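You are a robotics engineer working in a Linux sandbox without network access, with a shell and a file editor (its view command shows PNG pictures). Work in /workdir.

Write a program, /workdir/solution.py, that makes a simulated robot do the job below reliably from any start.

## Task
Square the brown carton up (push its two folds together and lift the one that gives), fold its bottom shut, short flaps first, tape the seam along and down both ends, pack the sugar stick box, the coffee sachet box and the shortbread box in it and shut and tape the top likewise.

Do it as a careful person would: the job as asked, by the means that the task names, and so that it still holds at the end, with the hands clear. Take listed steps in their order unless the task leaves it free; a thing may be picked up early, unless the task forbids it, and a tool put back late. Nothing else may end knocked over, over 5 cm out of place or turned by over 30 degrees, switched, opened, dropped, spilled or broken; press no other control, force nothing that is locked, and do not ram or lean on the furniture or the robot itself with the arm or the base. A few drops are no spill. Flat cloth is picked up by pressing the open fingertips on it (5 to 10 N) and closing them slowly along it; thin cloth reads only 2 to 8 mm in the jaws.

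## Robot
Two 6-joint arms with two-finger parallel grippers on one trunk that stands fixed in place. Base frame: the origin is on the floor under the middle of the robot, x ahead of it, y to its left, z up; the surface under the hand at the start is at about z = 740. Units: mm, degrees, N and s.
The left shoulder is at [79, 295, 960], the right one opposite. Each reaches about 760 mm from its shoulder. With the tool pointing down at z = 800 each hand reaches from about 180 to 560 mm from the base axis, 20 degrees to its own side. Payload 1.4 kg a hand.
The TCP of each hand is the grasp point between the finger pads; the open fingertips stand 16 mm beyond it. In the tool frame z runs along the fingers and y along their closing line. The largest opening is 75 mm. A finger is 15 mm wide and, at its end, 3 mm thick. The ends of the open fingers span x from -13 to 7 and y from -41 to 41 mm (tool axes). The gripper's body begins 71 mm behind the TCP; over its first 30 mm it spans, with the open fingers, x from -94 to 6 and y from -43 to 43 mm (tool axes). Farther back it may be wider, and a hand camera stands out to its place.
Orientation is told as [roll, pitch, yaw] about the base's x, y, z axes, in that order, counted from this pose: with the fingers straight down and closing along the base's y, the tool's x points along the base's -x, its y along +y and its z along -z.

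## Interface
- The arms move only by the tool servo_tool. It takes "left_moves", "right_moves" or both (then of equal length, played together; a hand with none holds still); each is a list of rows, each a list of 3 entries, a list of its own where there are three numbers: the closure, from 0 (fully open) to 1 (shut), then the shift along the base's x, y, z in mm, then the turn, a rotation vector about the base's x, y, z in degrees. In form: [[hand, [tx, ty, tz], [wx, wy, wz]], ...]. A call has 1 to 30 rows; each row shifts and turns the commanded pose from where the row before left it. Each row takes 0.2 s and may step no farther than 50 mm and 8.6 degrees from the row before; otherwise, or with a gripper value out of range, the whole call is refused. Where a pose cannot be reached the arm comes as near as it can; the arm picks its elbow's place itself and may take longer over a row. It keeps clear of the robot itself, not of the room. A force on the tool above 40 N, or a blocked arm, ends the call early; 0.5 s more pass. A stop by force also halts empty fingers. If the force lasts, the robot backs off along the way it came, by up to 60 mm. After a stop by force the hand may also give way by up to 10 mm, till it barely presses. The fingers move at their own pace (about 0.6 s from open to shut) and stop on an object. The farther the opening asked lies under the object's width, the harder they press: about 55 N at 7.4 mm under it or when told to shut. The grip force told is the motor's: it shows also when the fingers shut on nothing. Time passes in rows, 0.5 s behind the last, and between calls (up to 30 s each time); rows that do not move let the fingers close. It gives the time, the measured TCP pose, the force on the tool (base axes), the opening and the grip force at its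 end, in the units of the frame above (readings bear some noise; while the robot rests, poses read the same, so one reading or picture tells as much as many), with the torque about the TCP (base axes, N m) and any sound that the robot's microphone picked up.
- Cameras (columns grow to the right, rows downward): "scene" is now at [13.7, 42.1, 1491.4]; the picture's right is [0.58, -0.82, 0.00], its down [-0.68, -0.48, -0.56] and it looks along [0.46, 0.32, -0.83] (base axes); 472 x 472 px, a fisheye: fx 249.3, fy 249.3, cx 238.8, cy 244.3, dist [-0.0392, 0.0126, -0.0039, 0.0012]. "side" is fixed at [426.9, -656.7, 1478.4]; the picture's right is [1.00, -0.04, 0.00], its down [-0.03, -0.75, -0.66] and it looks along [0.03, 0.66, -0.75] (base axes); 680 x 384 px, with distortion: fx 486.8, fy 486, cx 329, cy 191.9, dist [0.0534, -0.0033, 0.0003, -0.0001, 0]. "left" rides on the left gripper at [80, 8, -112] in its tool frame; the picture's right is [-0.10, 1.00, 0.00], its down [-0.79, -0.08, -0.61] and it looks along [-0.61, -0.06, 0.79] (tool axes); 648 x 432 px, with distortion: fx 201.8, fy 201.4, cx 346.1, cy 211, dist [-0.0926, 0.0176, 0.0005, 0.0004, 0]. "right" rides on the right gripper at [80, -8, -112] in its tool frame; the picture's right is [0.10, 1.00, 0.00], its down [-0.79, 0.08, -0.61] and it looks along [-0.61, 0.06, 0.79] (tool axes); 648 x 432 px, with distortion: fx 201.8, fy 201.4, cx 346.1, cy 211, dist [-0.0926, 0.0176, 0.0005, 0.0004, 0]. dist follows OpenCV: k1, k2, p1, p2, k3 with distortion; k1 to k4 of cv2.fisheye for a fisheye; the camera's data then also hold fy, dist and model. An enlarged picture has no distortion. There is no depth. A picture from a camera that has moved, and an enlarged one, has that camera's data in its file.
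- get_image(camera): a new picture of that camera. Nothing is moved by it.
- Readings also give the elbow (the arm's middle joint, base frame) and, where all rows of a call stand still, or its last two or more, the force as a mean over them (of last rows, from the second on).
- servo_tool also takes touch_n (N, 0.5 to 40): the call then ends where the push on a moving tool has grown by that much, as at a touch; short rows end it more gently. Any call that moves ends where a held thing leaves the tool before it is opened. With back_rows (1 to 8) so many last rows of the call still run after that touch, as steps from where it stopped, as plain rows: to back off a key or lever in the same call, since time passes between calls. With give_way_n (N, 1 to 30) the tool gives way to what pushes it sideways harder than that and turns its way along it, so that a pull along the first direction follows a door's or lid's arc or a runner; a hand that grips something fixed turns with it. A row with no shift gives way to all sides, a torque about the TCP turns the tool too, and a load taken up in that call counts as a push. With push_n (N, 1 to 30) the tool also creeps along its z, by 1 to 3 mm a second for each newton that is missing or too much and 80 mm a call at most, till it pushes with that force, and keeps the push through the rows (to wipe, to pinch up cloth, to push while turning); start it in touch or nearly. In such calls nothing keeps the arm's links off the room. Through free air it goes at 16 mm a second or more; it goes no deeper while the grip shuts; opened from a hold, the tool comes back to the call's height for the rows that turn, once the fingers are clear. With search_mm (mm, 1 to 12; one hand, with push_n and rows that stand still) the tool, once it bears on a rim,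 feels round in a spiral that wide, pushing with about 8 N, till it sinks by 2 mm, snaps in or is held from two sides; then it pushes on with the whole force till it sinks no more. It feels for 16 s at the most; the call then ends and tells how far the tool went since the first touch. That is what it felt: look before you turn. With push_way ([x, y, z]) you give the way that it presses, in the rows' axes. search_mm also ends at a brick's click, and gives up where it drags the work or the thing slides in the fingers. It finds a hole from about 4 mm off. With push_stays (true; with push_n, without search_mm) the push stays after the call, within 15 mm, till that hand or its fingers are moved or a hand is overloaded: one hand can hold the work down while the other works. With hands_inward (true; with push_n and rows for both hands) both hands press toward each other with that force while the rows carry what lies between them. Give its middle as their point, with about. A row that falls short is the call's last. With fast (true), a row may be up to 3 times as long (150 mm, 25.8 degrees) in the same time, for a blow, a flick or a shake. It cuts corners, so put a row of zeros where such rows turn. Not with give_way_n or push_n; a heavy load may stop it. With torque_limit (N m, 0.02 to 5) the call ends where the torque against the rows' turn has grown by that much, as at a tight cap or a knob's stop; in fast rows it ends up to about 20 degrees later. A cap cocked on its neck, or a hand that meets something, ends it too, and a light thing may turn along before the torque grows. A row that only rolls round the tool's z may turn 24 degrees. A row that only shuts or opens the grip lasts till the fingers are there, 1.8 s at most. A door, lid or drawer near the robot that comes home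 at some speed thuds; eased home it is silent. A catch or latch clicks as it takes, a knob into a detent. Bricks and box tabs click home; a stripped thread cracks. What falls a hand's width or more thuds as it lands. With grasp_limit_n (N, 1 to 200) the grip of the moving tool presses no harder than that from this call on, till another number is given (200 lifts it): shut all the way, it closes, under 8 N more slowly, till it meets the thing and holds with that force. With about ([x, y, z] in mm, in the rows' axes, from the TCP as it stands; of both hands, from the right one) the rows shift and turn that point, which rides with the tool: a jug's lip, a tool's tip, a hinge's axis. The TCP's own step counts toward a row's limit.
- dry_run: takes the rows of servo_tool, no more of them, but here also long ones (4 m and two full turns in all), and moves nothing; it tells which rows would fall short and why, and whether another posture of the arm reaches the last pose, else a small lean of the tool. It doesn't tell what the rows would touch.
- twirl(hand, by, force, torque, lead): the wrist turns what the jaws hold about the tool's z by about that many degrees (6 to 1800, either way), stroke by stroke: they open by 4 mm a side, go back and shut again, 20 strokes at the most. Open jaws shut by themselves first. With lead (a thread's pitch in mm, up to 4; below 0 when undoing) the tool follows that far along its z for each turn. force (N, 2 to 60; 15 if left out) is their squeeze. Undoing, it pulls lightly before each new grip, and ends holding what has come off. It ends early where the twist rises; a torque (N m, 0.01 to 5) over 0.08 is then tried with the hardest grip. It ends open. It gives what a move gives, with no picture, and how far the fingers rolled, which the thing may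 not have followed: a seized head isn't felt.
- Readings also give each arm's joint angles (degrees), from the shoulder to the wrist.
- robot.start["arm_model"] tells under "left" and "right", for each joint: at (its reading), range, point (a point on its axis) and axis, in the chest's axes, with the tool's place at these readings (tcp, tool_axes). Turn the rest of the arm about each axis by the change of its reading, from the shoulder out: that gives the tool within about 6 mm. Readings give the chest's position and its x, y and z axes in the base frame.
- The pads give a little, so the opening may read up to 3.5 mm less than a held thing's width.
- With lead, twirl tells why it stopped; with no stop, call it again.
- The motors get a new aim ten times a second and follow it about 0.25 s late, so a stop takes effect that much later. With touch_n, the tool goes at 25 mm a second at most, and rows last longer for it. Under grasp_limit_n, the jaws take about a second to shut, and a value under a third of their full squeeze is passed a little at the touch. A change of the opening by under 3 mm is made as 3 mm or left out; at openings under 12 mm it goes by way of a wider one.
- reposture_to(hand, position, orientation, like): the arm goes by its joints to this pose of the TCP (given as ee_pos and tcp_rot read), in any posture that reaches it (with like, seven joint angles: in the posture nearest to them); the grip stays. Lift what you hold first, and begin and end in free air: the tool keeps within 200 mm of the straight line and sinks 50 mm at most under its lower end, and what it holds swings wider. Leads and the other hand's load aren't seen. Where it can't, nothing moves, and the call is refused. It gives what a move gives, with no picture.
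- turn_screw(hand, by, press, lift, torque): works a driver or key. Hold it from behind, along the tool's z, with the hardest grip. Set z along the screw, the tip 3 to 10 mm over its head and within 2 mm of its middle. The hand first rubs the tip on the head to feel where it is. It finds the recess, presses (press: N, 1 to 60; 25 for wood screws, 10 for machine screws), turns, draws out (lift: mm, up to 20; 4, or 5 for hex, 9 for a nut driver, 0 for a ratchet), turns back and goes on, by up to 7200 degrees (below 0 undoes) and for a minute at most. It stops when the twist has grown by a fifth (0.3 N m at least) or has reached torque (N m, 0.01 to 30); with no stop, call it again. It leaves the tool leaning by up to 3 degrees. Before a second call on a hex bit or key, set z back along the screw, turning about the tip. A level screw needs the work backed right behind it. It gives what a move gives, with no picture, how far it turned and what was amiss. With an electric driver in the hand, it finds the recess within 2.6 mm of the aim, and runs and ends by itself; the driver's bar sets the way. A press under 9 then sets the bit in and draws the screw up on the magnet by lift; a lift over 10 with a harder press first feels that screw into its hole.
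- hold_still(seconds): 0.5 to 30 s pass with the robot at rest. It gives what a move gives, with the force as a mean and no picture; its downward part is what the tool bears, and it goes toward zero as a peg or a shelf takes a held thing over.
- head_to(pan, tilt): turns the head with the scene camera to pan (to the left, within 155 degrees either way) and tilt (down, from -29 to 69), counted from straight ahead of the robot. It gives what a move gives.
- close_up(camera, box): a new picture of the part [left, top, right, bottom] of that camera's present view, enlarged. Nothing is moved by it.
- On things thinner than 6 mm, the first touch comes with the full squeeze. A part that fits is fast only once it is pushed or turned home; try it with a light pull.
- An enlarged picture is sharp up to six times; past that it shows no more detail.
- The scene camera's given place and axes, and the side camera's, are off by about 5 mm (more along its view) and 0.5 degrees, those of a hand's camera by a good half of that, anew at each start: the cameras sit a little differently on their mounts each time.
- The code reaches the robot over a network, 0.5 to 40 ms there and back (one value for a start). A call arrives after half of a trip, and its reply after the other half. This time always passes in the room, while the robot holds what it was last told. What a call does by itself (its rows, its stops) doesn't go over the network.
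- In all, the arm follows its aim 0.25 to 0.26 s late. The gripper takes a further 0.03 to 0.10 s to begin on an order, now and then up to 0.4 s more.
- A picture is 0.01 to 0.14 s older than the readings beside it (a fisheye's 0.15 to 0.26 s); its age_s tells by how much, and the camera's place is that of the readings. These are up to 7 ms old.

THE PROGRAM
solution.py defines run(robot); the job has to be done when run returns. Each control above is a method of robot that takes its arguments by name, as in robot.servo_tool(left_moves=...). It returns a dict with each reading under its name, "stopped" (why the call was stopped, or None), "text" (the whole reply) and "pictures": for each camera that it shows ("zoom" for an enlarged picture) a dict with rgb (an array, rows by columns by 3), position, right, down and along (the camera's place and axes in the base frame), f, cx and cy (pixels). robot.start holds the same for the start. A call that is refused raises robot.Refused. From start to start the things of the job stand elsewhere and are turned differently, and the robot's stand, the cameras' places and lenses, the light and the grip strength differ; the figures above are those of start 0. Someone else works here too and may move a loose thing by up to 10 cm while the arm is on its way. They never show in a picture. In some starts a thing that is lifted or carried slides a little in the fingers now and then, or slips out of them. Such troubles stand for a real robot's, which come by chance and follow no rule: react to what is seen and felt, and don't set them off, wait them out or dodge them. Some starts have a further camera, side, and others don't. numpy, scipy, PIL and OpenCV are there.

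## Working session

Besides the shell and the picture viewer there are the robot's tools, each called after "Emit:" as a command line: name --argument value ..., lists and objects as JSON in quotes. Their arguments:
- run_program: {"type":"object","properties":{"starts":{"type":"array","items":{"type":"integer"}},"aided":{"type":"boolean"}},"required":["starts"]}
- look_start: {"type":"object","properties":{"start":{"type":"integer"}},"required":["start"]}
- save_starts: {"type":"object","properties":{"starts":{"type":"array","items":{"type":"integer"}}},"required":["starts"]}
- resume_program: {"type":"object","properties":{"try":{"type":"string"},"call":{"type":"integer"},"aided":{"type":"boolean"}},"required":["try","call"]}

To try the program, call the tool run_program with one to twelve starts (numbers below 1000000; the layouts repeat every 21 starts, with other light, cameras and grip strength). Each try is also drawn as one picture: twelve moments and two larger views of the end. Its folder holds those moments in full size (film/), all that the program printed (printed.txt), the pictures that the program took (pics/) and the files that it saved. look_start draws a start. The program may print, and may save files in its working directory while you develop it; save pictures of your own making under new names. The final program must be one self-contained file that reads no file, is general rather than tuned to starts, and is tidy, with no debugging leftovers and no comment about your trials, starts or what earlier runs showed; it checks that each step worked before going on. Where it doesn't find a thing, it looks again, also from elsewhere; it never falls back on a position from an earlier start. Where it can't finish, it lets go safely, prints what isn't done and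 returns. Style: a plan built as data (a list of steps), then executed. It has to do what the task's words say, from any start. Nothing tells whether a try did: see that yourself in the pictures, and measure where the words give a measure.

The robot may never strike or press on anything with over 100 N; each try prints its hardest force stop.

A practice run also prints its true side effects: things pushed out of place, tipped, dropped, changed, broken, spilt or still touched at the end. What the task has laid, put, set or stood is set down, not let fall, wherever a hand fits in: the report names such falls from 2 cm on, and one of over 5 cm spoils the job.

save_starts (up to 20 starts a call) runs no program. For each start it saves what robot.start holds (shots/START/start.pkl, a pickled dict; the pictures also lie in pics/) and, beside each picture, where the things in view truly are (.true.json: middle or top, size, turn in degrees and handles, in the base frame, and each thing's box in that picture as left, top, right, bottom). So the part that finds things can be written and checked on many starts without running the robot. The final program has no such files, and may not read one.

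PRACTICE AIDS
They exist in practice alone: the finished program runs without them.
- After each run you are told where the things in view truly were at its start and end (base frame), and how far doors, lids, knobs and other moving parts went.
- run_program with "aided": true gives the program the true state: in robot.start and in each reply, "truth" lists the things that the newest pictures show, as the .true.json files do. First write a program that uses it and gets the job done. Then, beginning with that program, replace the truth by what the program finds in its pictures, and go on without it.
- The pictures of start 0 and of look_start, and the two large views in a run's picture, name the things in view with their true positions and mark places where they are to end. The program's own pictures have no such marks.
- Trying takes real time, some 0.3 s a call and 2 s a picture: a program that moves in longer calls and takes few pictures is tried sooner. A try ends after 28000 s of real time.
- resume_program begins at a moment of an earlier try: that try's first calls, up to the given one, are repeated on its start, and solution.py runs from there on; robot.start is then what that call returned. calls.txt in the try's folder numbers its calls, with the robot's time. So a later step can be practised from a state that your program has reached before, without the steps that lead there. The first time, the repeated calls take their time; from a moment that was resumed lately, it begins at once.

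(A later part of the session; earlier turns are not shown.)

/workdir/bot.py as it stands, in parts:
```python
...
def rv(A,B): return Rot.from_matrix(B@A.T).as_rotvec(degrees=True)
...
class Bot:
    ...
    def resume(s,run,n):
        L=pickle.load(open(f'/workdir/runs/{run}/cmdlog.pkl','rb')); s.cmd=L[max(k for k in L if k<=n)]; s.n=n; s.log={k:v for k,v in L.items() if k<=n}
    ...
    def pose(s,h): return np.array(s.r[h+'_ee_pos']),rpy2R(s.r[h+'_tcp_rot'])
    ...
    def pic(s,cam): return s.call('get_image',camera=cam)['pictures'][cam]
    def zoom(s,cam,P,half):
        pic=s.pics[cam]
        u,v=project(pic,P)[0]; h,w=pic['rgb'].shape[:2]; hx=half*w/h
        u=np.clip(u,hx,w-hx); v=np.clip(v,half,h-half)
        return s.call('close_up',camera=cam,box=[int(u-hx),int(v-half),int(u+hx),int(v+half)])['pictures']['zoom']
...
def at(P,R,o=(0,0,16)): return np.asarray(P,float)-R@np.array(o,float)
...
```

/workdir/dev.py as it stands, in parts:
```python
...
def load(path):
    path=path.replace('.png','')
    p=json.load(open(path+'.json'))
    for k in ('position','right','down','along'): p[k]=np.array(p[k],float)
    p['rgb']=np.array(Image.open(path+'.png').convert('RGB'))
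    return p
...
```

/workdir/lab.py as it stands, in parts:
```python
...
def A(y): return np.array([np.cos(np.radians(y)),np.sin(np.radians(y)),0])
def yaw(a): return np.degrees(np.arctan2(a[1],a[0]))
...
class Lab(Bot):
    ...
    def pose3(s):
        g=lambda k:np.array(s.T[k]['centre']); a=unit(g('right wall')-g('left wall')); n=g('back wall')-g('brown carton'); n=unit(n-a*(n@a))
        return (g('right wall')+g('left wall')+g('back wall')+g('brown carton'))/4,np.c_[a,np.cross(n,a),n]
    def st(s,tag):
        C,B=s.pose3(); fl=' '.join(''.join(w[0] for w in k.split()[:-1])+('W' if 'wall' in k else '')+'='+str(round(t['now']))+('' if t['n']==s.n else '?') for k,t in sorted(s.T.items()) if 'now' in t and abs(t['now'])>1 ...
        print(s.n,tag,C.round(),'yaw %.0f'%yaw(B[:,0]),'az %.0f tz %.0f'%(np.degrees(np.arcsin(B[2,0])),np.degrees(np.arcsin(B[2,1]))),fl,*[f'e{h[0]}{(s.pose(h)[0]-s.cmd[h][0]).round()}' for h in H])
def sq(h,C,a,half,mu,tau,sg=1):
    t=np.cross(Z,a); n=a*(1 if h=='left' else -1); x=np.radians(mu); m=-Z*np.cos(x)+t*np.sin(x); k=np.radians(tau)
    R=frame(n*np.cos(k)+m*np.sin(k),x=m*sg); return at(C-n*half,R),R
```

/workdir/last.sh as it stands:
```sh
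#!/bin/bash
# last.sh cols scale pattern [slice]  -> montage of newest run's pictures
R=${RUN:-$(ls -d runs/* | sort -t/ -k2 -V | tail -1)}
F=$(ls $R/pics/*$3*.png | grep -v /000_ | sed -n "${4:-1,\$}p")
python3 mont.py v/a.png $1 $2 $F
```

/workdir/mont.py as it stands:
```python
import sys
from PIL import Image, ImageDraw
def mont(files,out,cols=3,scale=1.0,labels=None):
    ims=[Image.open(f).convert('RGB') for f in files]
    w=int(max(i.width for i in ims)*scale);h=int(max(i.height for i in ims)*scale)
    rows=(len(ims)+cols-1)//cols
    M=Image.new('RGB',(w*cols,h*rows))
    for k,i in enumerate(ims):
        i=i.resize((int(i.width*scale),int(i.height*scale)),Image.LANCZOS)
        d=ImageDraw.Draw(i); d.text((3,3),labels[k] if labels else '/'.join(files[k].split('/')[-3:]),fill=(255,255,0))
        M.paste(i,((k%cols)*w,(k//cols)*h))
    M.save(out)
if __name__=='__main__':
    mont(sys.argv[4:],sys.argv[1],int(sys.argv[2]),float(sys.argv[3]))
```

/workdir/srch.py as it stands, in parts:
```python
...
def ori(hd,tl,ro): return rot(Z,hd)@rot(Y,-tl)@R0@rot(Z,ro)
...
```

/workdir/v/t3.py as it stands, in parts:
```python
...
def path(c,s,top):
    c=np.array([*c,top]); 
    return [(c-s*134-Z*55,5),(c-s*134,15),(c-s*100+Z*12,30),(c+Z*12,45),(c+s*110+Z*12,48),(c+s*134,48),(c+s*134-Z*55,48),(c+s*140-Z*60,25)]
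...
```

Emit:
resume_program --try "032_start1" --call 18 --aided true

```text
start 1: the program ran to its end; ended at 156 s after 16 calls; force stops 0; side effects: none; picture: runs/037_start1/film.png
truly, at the start (base frame, mm): brown carton middle [471.0, -60.0, 742.0], turned -88.0 degrees; sugar stick box middle [330.0, 179.0, 758.0], turned 31.0 degrees; brown carton inside top [427.0, -62.0, 828.0], turned -88.0 degrees; coffee sachet box middle [462.0, 197.0, 760.0], turned -97.0 degrees; shortbread box middle [582.0, 190.0, 757.0], turned 12.0 degrees; brown carton left bottom flap middle [380.0, -29.0, 749.0], turned to 0.0 degrees (shut 90.0, open 0.0); brown carton front bottom flap middle [377.0, -64.0, 742.0], turned to 0.0 degrees (shut 90.0, open 0.0); brown carton back bottom flap middle [384.0, -234.0, 752.0], turned to 0.0 degrees (shut 90.0, open 0.0); brown carton left wall middle [470.0, -25.0, 749.0], turned to 2.0 degrees (shut 90.0, open 0.0); brown carton right bottom flap middle [390.0, -269.0, 745.0], turned to -0.0 degrees (shut 90.0, open 0.0); brown carton back wall middle [478.0, -230.0, 752.0], turned to 178.0 degrees (shut 90.0, open 0.0); brown carton left top flap middle [559.0, -21.0, 749.0], turned to 0.0 degrees (shut 90.0, open 0.0); brown carton right wall middle [480.0, -265.0, 745.0], turned to 2.0 degrees (shut 90.0, open 0.0); brown carton front top flap middle [565.0, -56.0, 742.0], turned to 0.0 degrees (shut 90.0, open 0.0); brown carton back top flap middle [572.0, -226.0, 752.0], turned to 0.0 degrees (shut 90.0, open 0.0); brown carton right top flap middle [570.0, -261.0, 745.0], turned to -0.0 degrees (shut 90.0, open 0.0)
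truly, at the end (base frame, mm): brown carton middle [467.0, -24.0, 742.0], turned -87.0 degrees; sugar stick box middle [330.0, 179.0, 758.0], turned 31.0 degrees; brown carton inside top [422.0, -26.0, 828.0], turned -87.0 degrees; coffee sachet box middle [462.0, 198.0, 760.0], turned -96.0 degrees; shortbread box middle [582.0, 190.0, 757.0], turned 12.0 degrees; brown carton right wall middle [472.0, -140.0, 829.0], turned to 93.9 degrees (shut 90.0, open 0.0); brown carton right top flap middle [562.0, -136.0, 828.0], turned to 0.0 degrees (shut 90.0, open 0.0); brown carton right bottom flap middle [382.0, -144.0, 828.0], turned to 0.0 degrees (shut 90.0, open 0.0); brown carton back wall middle [466.0, -12.0, 915.0], turned to 86.1 degrees (shut 90.0, open 0.0); brown carton back top flap middle [560.0, -8.0, 915.0], turned to 0.0 degrees (shut 90.0, open 0.0); brown carton back bottom flap middle [372.0, -16.0, 915.0], turned to 0.0 degrees (shut 90.0, open 0.0); brown carton front top flap middle [560.0, -20.0, 742.0], turned to 0.2 degrees (shut 90.0, open 0.0); brown carton front bottom flap middle [373.0, -28.0, 742.0], turned to 0.2 degrees (shut 90.0, open 0.0); brown carton left bottom flap middle [371.0, 100.0, 828.0], turned to -0.0 degrees (shut 90.0, open 0.0); brown carton left wall middle [461.0, 104.0, 828.0], turned to 93.9 degrees (shut 90.0, open 0.0); brown carton left top flap middle [551.0, 108.0, 828.0], turned to -0.0 degrees (shut 90.0, open 0.0)
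truly, parts that move: brown carton left bottom flap turns from 90 (shut) to 0 (open) degrees: 0 at the start, 0 to 0 on the way, -0 at the end; brown carton front bottom flap turns from 90 (shut) to 0 (open) degrees: 0 at the start, 0 to 0.2 on the way, 0.2 at the end; brown carton back bottom flap turns from 90 (shut) to 0 (open) degrees: 0 at the start, 0 to 0 on the way, 0 at the end; brown carton left wall turns from 90 (shut) to 0 (open) degrees: 2 at the start, 2 to 135 on the way, 93.9 at the end; brown carton right bottom flap turns from 90 (shut) to 0 (open) degrees: -0 at the start, -0 to -0 on the way, 0 at the end; brown carton back wall turns from 90 (shut) to 0 (open) degrees: 178 at the start, 45 to 178 on the way, 86.1 at the end; brown carton left top flap turns from 90 (shut) to 0 (open) degrees: 0 at the start, 0 to 0 on the way, -0 at the end; brown carton right wall turns from 90 (shut) to 0 (open) degrees: 2 at the start, 2 to 135 on the way, 93.9 at the end
19 left away [474. -64. 829.] yaw -85 az 0 tz -0 lW=90 el[ 4.  0. -0.] er[ 10. -12.  35.]
20 goal 120 [466.  -4. 808.] yaw -86 az 1 tz 0 lW=130 el[ 4. -0. -0.] er[ 2. -5.  3.]
21   held [466.  -3. 808.] yaw -86 az 1 tz 0 lW=130 el[ 3.  0. -0.] er[ 2. -4.  3.]
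22   back [470. -37. 826.] yaw -86 az 0 tz -0 lW=104 el[ 3. -0. -0.] er[-1.  0. -1.]
23   let go [474. -96. 820.] yaw -86 az -0 tz 0 lW=63 el[ 3.  0. -0.] er[-1. -3.  1.]
24   again [470. -49. 828.] yaw -86 az 0 tz 0 lW=96 el[ 3.  0. -0.] er[ 9. -4. 26.]
25 goal 135 [464.  16. 804.] yaw -87 az 1 tz 0 lW=135 el[ 3.  0. -0.] er[  5. -13.  21.]
26   held [464.  17. 804.] yaw -87 az 1 tz -0 lW=135 el[ 3. -0. -0.] er[  5. -12.  21.]
27   back [466. -24. 826.] yaw -87 az 0 tz 0 lW=103 el[ 3. -0. -0.] er[-0.  1. -2.]
28   let go [468. -38. 828.] yaw -87 az 0 tz 0 lW=94 el[ 3.  0. -0.] er[-1.  0. -1.]
29   again [466. -17. 824.] yaw -87 az 0 tz 0 lW=108 el[ 3.  0. -0.] er[ 1. -3.  4.]
30 goal 150 [464.  35. 804.] yaw -87 az 1 tz -0 lW=135 el[ 3.  0. -0.] er[ 10. -28.  58.]
31   held [464.  36. 804.] yaw -87 az 1 tz -0 lW=135 el[ 3.  0. -0.] er[ 10. -28.  57.]
32   back [466.  -6. 827.] yaw -87 az 0 tz 0 lW=102 el[ 3.  0. -0.] er[ 0.  0. -2.]
33 off [466. -18. 828.] yaw -87 az 0 tz 0 lW=94 el[ 3.  0. -0.] er[ 1.  1. -3.]
34   free [466. -18. 828.] yaw -87 az 0 tz 0 lW=94 el[ 3.  0. -0.] er[ 1.  0. -3.]
```

```bash
cd /workdir
cat >> lab.py <<'E'
def turn(b,c1,y1,zs,d=-1,mu0=45,tau=20,RR=None,F=8):
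    C0,B=b.pose3(); y0=yaw(B[:,0]); a=A(y0)
    def P(k,f,off=0):
        C=np.r_[C0[:2]*(1-k)+np.array(c1)*k,np.interp(k,np.linspace(0,1,len(zs)+1),[C0[2],*zs])]; y=y0+(y1-y0)*k; a=A(y)
        p,R=sq('left',C,a,123.5+off,mu0+d*90*k,tau); R2=ori(*RR) if RR else ori(min(y+170,85),55,0)
        return (*ff('left',p,R,a*f),0),(*ff('right',at(C+a*(125+off),R2),R2,-a*f),1)
    def go(L,**k): b.go(left=[l for l,r in L],right=[r for l,r in L],**k)
    l,r=P(0,0,45); b.go(left=[(l[0]+Z*60,l[1],0),l],right=[(b.cmd['right'][0]+a*60,),(r[0]+Z*60,r[1],1),r],step=35,turn=8); b.st('beside')
    go([P(0,0,4),P(0,F)],step=8); b.st('squeezed')
    go([P(k,F) for k in np.linspace(0,.5,7)],step=12,turn=4); b.st('half'); 
    go([P(k,F) for k in np.linspace(.5,1,7)],step=12,turn=4); b.st('turned')
    go([P(1,0),P(1,0,40)],step=8); b.st('let go')
E
cat > solution.py <<'E'
import sys; sys.path.insert(0,'/workdir')
from lab import *
def run(robot):
    b=Lab(robot); b.resume('037_start1',34)
    turn(b,(430,-110),-70,[892,915,912,876]); b.pic('side'); b.pic('scene')
E
```

```text
(no output)
```

Emit:
resume_program --try "037_start1" --call 34 --aided true

```text
start 1: the program ran to its end; ended at 176 s after 8 calls; force stops 0; side effects: order carton back is still touched; picture: runs/038_start1/film.png
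truly, at the start (base frame, mm): brown carton middle [471.0, -60.0, 742.0], turned -88.0 degrees; sugar stick box middle [330.0, 179.0, 758.0], turned 31.0 degrees; brown carton inside top [427.0, -62.0, 828.0], turned -88.0 degrees; coffee sachet box middle [462.0, 197.0, 760.0], turned -97.0 degrees; shortbread box middle [582.0, 190.0, 757.0], turned 12.0 degrees; brown carton left bottom flap middle [380.0, -29.0, 749.0], turned to 0.0 degrees (shut 90.0, open 0.0); brown carton front bottom flap middle [377.0, -64.0, 742.0], turned to 0.0 degrees (shut 90.0, open 0.0); brown carton back bottom flap middle [384.0, -234.0, 752.0], turned to 0.0 degrees (shut 90.0, open 0.0); brown carton left wall middle [470.0, -25.0, 749.0], turned to 2.0 degrees (shut 90.0, open 0.0); brown carton right bottom flap middle [390.0, -269.0, 745.0], turned to -0.0 degrees (shut 90.0, open 0.0); brown carton back wall middle [478.0, -230.0, 752.0], turned to 178.0 degrees (shut 90.0, open 0.0); brown carton left top flap middle [559.0, -21.0, 749.0], turned to 0.0 degrees (shut 90.0, open 0.0); brown carton right wall middle [480.0, -265.0, 745.0], turned to 2.0 degrees (shut 90.0, open 0.0); brown carton front top flap middle [565.0, -56.0, 742.0], turned to 0.0 degrees (shut 90.0, open 0.0); brown carton back top flap middle [572.0, -226.0, 752.0], turned to 0.0 degrees (shut 90.0, open 0.0); brown carton right top flap middle [570.0, -261.0, 745.0], turned to -0.0 degrees (shut 90.0, open 0.0)
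truly, at the end (base frame, mm): sugar stick box middle [326.0, 221.0, 758.0], turned 5.0 degrees; brown carton inside top [358.0, 76.0, 828.0], turned -87.0 degrees; coffee sachet box middle [446.0, 259.0, 760.0], turned -91.0 degrees; shortbread box middle [581.0, 219.0, 757.0], turned -9.0 degrees; brown carton back wall middle [409.0, -53.0, 854.0], turned to 140.6 degrees (shut 90.0, open 0.0); brown carton left wall middle [400.0, 133.0, 799.0], turned to 39.4 degrees (shut 90.0, open 0.0); brown carton back bottom flap middle [316.0, -58.0, 853.0], turned to 0.3 degrees (shut 90.0, open 0.0); brown carton left bottom flap middle [311.0, 128.0, 799.0], turned to 1.1 degrees (shut 90.0, open 0.0); brown carton front bottom flap middle [309.0, 73.0, 742.0], turned to 0.8 degrees (shut 90.0, open 0.0); brown carton back top flap middle [503.0, -49.0, 853.0], turned to 0.1 degrees (shut 90.0, open 0.0); brown carton left top flap middle [490.0, 137.0, 798.0], turned to 1.5 degrees (shut 90.0, open 0.0); brown carton right wall middle [412.0, -109.0, 796.0], turned to 39.4 degrees (shut 90.0, open 0.0); brown carton right bottom flap middle [322.0, -113.0, 796.0], turned to 0.0 degrees (shut 90.0, open 0.0); brown carton right top flap middle [502.0, -104.0, 796.0], turned to 0.0 degrees (shut 90.0, open 0.0); red tape gun middle [602.0, -469.0, 769.0], turned 18.0 degrees; leaflet middle [819.0, -107.0, 873.0], turned -82.0 degrees
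truly, parts that move: brown carton left bottom flap turns from 90 (shut) to 0 (open) degrees: 0 at the start, 0 to 1.1 on the way, 1.1 at the end; brown carton front bottom flap turns from 90 (shut) to 0 (open) degrees: 0 at the start, 0 to 0.9 on the way, 0.8 at the end; brown carton back bottom flap turns from 90 (shut) to 0 (open) degrees: 0 at the start, 0 to 0.3 on the way, 0.3 at the end; brown carton left wall turns from 90 (shut) to 0 (open) degrees: 2 at the start, 2 to 135 on the way, 39.4 at the end; brown carton right bottom flap turns from 90 (shut) to 0 (open) degrees: -0 at the start, -0 to -0 on the way, 0 at the end; brown carton back wall turns from 90 (shut) to 0 (open) degrees: 178 at the start, 45 to 178 on the way, 140.6 at the end; brown carton left top flap turns from 90 (shut) to 0 (open) degrees: 0 at the start, 0 to 1.5 on the way, 1.5 at the end; brown carton right wall turns from 90 (shut) to 0 (open) degrees: 2 at the start, 2 to 135 on the way, 39.4 at the end
36 beside [466. -18. 828.] yaw -87 az 0 tz 0 lW=94 el[0. 0. 1.] er[ 2. -1.  3.]
37 squeezed [469. -20. 829.] yaw -87 az 0 tz 0 lW=90 el[13. 21. -5.] er[ 10. -29. -11.]
38 half [460. -18. 827.] yaw -74 az 0 tz 0 lW=79 el[ 2.  2. -0.] er[ 3. -4. -6.]
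39 turned [449. -31. 816.] yaw -77 az -0 tz 0 lW=58 el[17. -8. 30.] er[ 1. -0.  3.]
40 let go [406.  12. 798.] yaw -87 az -1 tz 0 lW=40 el[ 5. -5.  9.] er[1. 1. 2.]
```

```bash
cd /workdir; ls runs/038_start1/film runs/038_start1/pics; tail -9 runs/038_start1/calls.txt | tr '\n' ';'; python3 - <<'E'
from lab import *
for h,p,R,q,F,M in pickle.load(open('runs/038_start1/raw.pkl','rb')):
    p2,R2=fk(h,q); print(h,p2,p2-p,rv(R,R2),F,q)
E
./last.sh 2 0.9 ''
```

```text
runs/038_start1/film:
00_31s.png
01_36s.png
02_56s.png
03_71s.png
04_91s.png
05_100s.png
06_108s.png
07_129s.png
08_156s.png
09_175s.png
10_176s.png
11_176s.png

runs/038_start1/pics:
062_side.json
062_side.png
063_scene.json
063_scene.png
34 155.6 s hold_still;35 162.1 s servo_tool;36 163.5 s servo_tool;37 166.2 s servo_tool;38 169.8 s servo_tool;39 172.9 s servo_tool;40 175.5 s servo_tool;41 175.5 s get_image;42 175.6 s get_image;left [454.6 165.2 833.3] [0.3 0.  0.9] [0.3 0.3 0.4] [-1.  -0.5  1. ] [ -0.4  32.2 137.7 -38.6  22.1 -85.7]
right [ 474.3 -201.8  841.4] [ 1.9 -0.9  3.7] [-0.3  0.  -0.1] [ 0.5 -0.9  3.6] [ -1.6  35.3  99.2  37.2  35.7 -79.8]
left [457.1 119.2 835.3] [13.4 21.  -5.4] [1.6 0.6 5.2] [0.4 9.  0.3] [  7.4  34.9 138.  -52.5  27.4 -74.3]
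right [ 470.5 -155.5  837.5] [ 10.  -28.3 -11.2] [-4.8 -0.1 -3.5] [ 0.5 -7.8 -0.2] [  4.8  34.1 103.2  26.4  36.3 -69.5]
left [418.9  56.3 932.9] [ 1.5  1.  -0.2] [ 0.2 -0.1  0.2] [-7.3  1.8 -0.9] [ 16.7  14.3 124.9 -12.5  30.6 -35. ]
right [ 461.7 -174.7  926.9] [ 2.8 -4.2 -6. ] [-1.7  0.1 -0.2] [ 0.8 -0.7 -3.4] [  0.9  30.5  87.6  58.9  31.5 -83.3]
left [410.8   4.  919.7] [17.2 -7.4 30.3] [-3.  -8.1 -0.8] [0.3 0.5 5.4] [ 20.8  27.9 124.2 -43.4  29.2  18.9]
right [ 456.4 -212.3  894. ] [ 1.2 -0.2  3.1] [-0.  -0.2  0. ] [ 4.2 -1.9  1.8] [ -4.9  35.2  88.7  63.1  30.4 -93.1]
left [377.7  54.2 889.2] [ 5.1 -4.9  9.4] [-1.1 -2.4 -0.8] [-2.7 -0.5  2.9] [ 14.8  25.2 131.7 -33.6  23.6  13.4]
right [ 486.1 -277.5  886.6] [0.8 0.6 1.4] [ 0.2 -0.  -0.1] [-7.   2.5 -1.5] [ -12.    41.5   77.7   70.6   35.4 -102. ]
```

View /workdir/v/a.png

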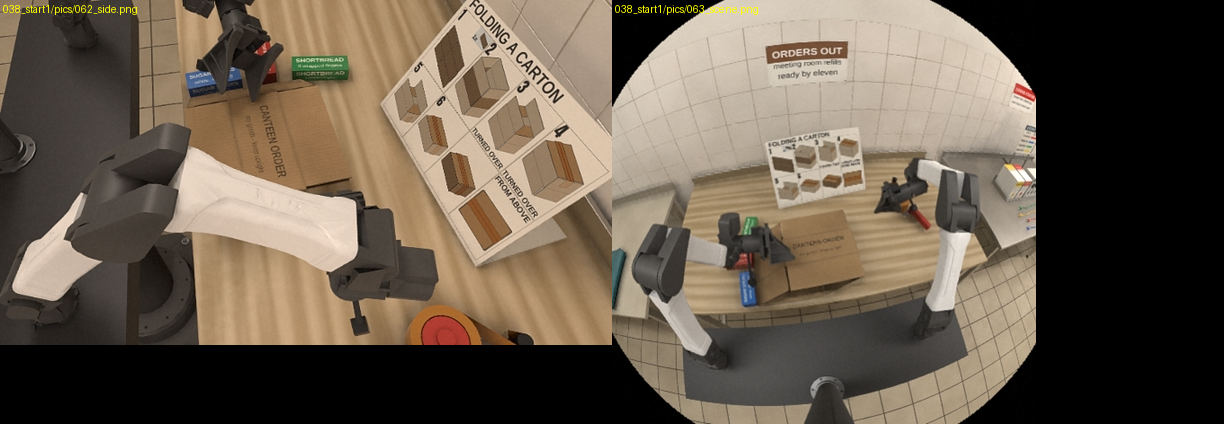

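```bash
cd /workdir; cat > solution.py <<'E'
import sys; sys.path.insert(0,'/workdir')
from lab import *
def run(robot):
    b=Lab(robot); b.resume('038_start1',37)
    C0=np.array([466,-18,828.]); y0=-87; c1=(430,-110); y1=-70; zs=[892,915,912,876]
    def P(k,f,off=0,dz=0):
        C=np.r_[C0[:2]*(1-k)+np.array(c1)*k,dz+np.interp(k,np.linspace(0,1,len(zs)+1),[C0[2],*zs])]; y=y0+(y1-y0)*k; a=A(y)
        p,R=sq('left',C,a,123.5+off,45-90*k,20); R2=ori(min(y+170,85),55,0)
        return (*ff('left',p,R,a*f),0),(*ff('right',at(C+a*(125+off),R2),R2,-a*f),1)
    def go(L,**k): b.go(left=[l for l,r in L],right=[r for l,r in L],**k)
    b.pic('side'); b.zoom('side',C0+[0,120,0],60); b.pic('left'); b.pic('right')
    for dz in (8,16,30):
        go([P(0,8,0,dz)],step=8); b.st(f'lift {dz}'); print('     ',b.pose('left')[0],b.pose('right')[0],b.F('left'),b.F('right'))
    for k in (.08,.16,.24,.32):
        go([P(k,8,0,30*(1-k*3))],step=8); b.st(f'k {k}'); print('     ',b.pose('left')[0],b.pose('right')[0],b.F('left'),b.F('right'))
E
```

```text
(no output)
```

Emit:
resume_program --try "038_start1" --call 37 --aided true

```text
start 1: the program ran to its end; ended at 173 s after 11 calls; force stops 0; side effects: order carton right is still touched; order carton left is still touched; order carton left bottom is still touched; picture: runs/039_start1/film.png
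truly, at the start (base frame, mm): brown carton middle [471.0, -60.0, 742.0], turned -88.0 degrees; sugar stick box middle [330.0, 179.0, 758.0], turned 31.0 degrees; brown carton inside top [427.0, -62.0, 828.0], turned -88.0 degrees; coffee sachet box middle [462.0, 197.0, 760.0], turned -97.0 degrees; shortbread box middle [582.0, 190.0, 757.0], turned 12.0 degrees; brown carton left bottom flap middle [380.0, -29.0, 749.0], turned to 0.0 degrees (shut 90.0, open 0.0); brown carton front bottom flap middle [377.0, -64.0, 742.0], turned to 0.0 degrees (shut 90.0, open 0.0); brown carton back bottom flap middle [384.0, -234.0, 752.0], turned to 0.0 degrees (shut 90.0, open 0.0); brown carton left wall middle [470.0, -25.0, 749.0], turned to 2.0 degrees (shut 90.0, open 0.0); brown carton right bottom flap middle [390.0, -269.0, 745.0], turned to -0.0 degrees (shut 90.0, open 0.0); brown carton back wall middle [478.0, -230.0, 752.0], turned to 178.0 degrees (shut 90.0, open 0.0); brown carton left top flap middle [559.0, -21.0, 749.0], turned to 0.0 degrees (shut 90.0, open 0.0); brown carton right wall middle [480.0, -265.0, 745.0], turned to 2.0 degrees (shut 90.0, open 0.0); brown carton front top flap middle [565.0, -56.0, 742.0], turned to 0.0 degrees (shut 90.0, open 0.0); brown carton back top flap middle [572.0, -226.0, 752.0], turned to 0.0 degrees (shut 90.0, open 0.0); brown carton right top flap middle [570.0, -261.0, 745.0], turned to -0.0 degrees (shut 90.0, open 0.0)
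truly, at the end (base frame, mm): brown carton middle [446.0, -71.0, 787.0], turned -88.0 degrees; sugar stick box middle [330.0, 179.0, 758.0], turned 31.0 degrees; coffee sachet box middle [462.0, 198.0, 760.0], turned -96.0 degrees; shortbread box middle [582.0, 190.0, 757.0], turned 12.0 degrees; brown carton left wall middle [442.0, 59.0, 916.0], turned to 124.4 degrees (shut 90.0, open 0.0); brown carton left bottom flap middle [352.0, 57.0, 916.0], turned to -0.0 degrees (shut 90.0, open 0.0); brown carton right wall middle [449.0, -166.0, 827.0], turned to 124.4 degrees (shut 90.0, open 0.0); brown carton left top flap middle [532.0, 62.0, 916.0], turned to -0.0 degrees (shut 90.0, open 0.0); brown carton right top flap middle [539.0, -164.0, 827.0], turned to 0.0 degrees (shut 90.0, open 0.0); brown carton back wall middle [445.0, -36.0, 956.0], turned to 55.6 degrees (shut 90.0, open 0.0); brown carton right bottom flap middle [359.0, -169.0, 827.0], turned to 0.0 degrees (shut 90.0, open 0.0); brown carton back bottom flap middle [351.0, -39.0, 956.0], turned to 0.0 degrees (shut 90.0, open 0.0); brown carton back top flap middle [539.0, -33.0, 956.0], turned to 0.0 degrees (shut 90.0, open 0.0); brown carton front top flap middle [540.0, -68.0, 787.0], turned to 1.0 degrees (shut 90.0, open 0.0); brown carton front bottom flap middle [353.0, -74.0, 787.0], turned to 0.2 degrees (shut 90.0, open 0.0); leaflet middle [819.0, -107.0, 873.0], turned -82.0 degrees
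truly, parts that move: brown carton left bottom flap turns from 90 (shut) to 0 (open) degrees: 0 at the start, 0 to 0 on the way, -0 at the end; brown carton front bottom flap turns from 90 (shut) to 0 (open) degrees: 0 at the start, 0 to 0.2 on the way, 0.2 at the end; brown carton back bottom flap turns from 90 (shut) to 0 (open) degrees: 0 at the start, 0 to 0 on the way, 0 at the end; brown carton left wall turns from 90 (shut) to 0 (open) degrees: 2 at the start, 2 to 124.4 on the way, 124.4 at the end; brown carton right bottom flap turns from 90 (shut) to 0 (open) degrees: -0 at the start, -0 to -0 on the way, 0 at the end; brown carton back wall turns from 90 (shut) to 0 (open) degrees: 178 at the start, 55.6 to 178 on the way, 55.6 at the end; brown carton left top flap turns from 90 (shut) to 0 (open) degrees: 0 at the start, 0 to 0 on the way, -0 at the end; brown carton right wall turns from 90 (shut) to 0 (open) degrees: 2 at the start, 2 to 124.4 on the way, 124.4 at the end
42 lift 8 [468. -20. 830.] yaw -87 az -0 tz -0 lW=89 el[ 12.  21. -11.] er[  9. -29. -15.]
      [454.7 118.8 837.2] [ 469.8 -155.6  841.6] [ 1.3  6.9 -2.9] [-1.8 -8.3 -2.9]
43 lift 16 [468. -19. 834.] yaw -86 az -2 tz -1 lW=91 el[ 13.  21. -10.] er[ 10. -29. -15.]
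      [454.9 119.1 845.9] [ 471.  -155.8  849.3] [ 3.3  4.1 -9.1] [-0.2 -7.9 -1.3]
44 lift 30 [468. -19. 842.] yaw -87 az -6 tz 0 lW=96 el[14. 20. -9.] er[  9. -28. -14.]
      [456.3 118.7 861.6] [ 469.7 -155.   864. ] [ 0.4  6.1 -3.9] [ 0.5 -6.4 -2.1]
45 k 0.08 [464. -26. 849.] yaw -90 az -10 tz -0 lW=104 el[16. 20. -6.] er[  8. -24. -10.]
      [453.7 111.6 879. ] [ 468.4 -158.   880.8] [ 4.7  7.5 -2.6] [-1.3 -3.8 -0.2]
46 k 0.16 [458. -38. 853.] yaw -91 az -12 tz -0 lW=114 el[14. 18. -9.] er[  5. -18.  -8.]
      [447.6 101.9 891.3] [ 465.4 -159.2  896.3] [-2.7  3.5 -5.5] [-6.  -1.5 -1.3]
47 k 0.24 [450. -48. 868.] yaw -91 az -20 tz 0 lW=124 el[  4.   8. -11.] er[  0. -10.  -9.]
      [433.7  85.1 903.5] [ 460.6 -157.8  907.5] [-0.6  2.1 -6.9] [ 0.2 -1.9 -2.7]
48 k 0.32 [446. -54. 872.] yaw -88 az -22 tz -0 lW=124 el[ 3.  6. -8.] er[ 1. -7. -7.]
      [428.6  76.9 909.1] [ 460.9 -161.7  911.4] [ 0.1  2.4 -1.7] [-1.1 -0.2 -1.1]
```

```bash
cd /workdir; ./last.sh 2 0.9 ''
```

```text
(no output)
```

View /workdir/v/a.png

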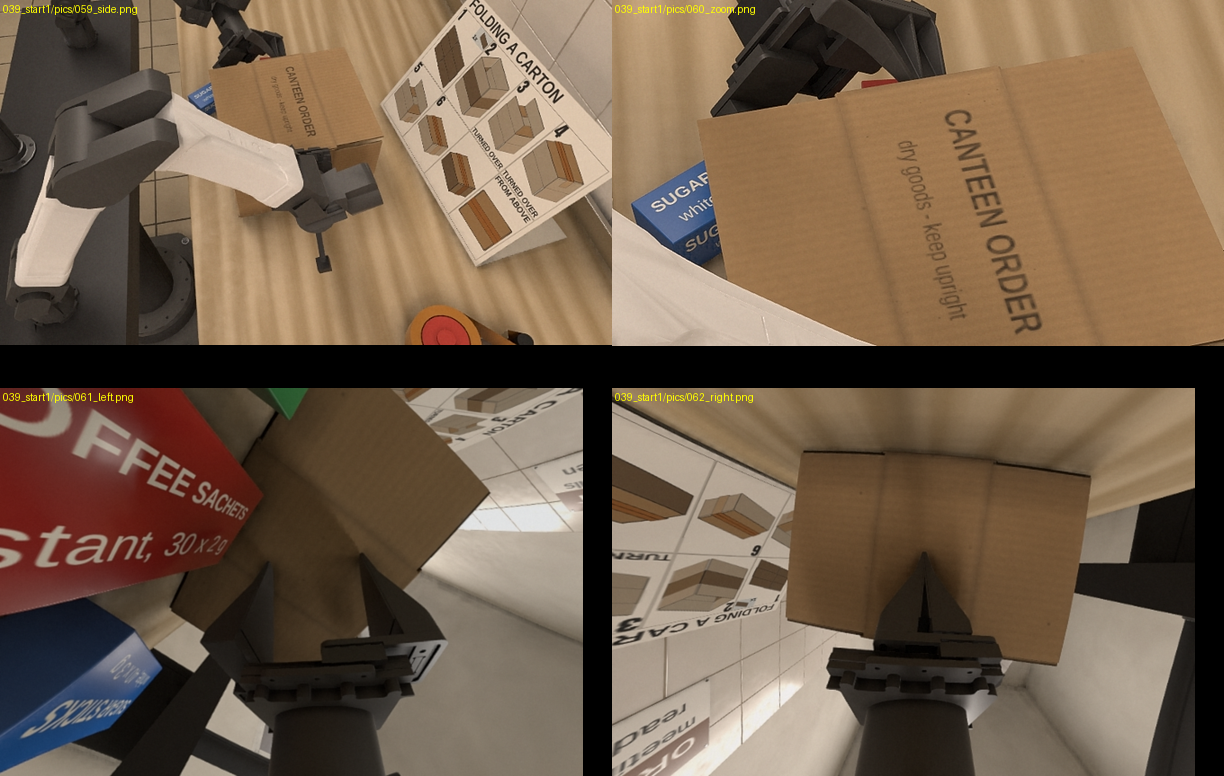

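```bash
cd /workdir; ls; ls runs | tail -5
```

```text
__pycache__
bot.py
dev.py
fitk.py
geo.py
gun.py
kin.py
lab.py
last.sh
lib0.py
mont.py
overview.py
pics
runs
shots
solution.py
srch.py
start0
v
035_start1
036_start1
037_start1
038_start1
039_start1
```

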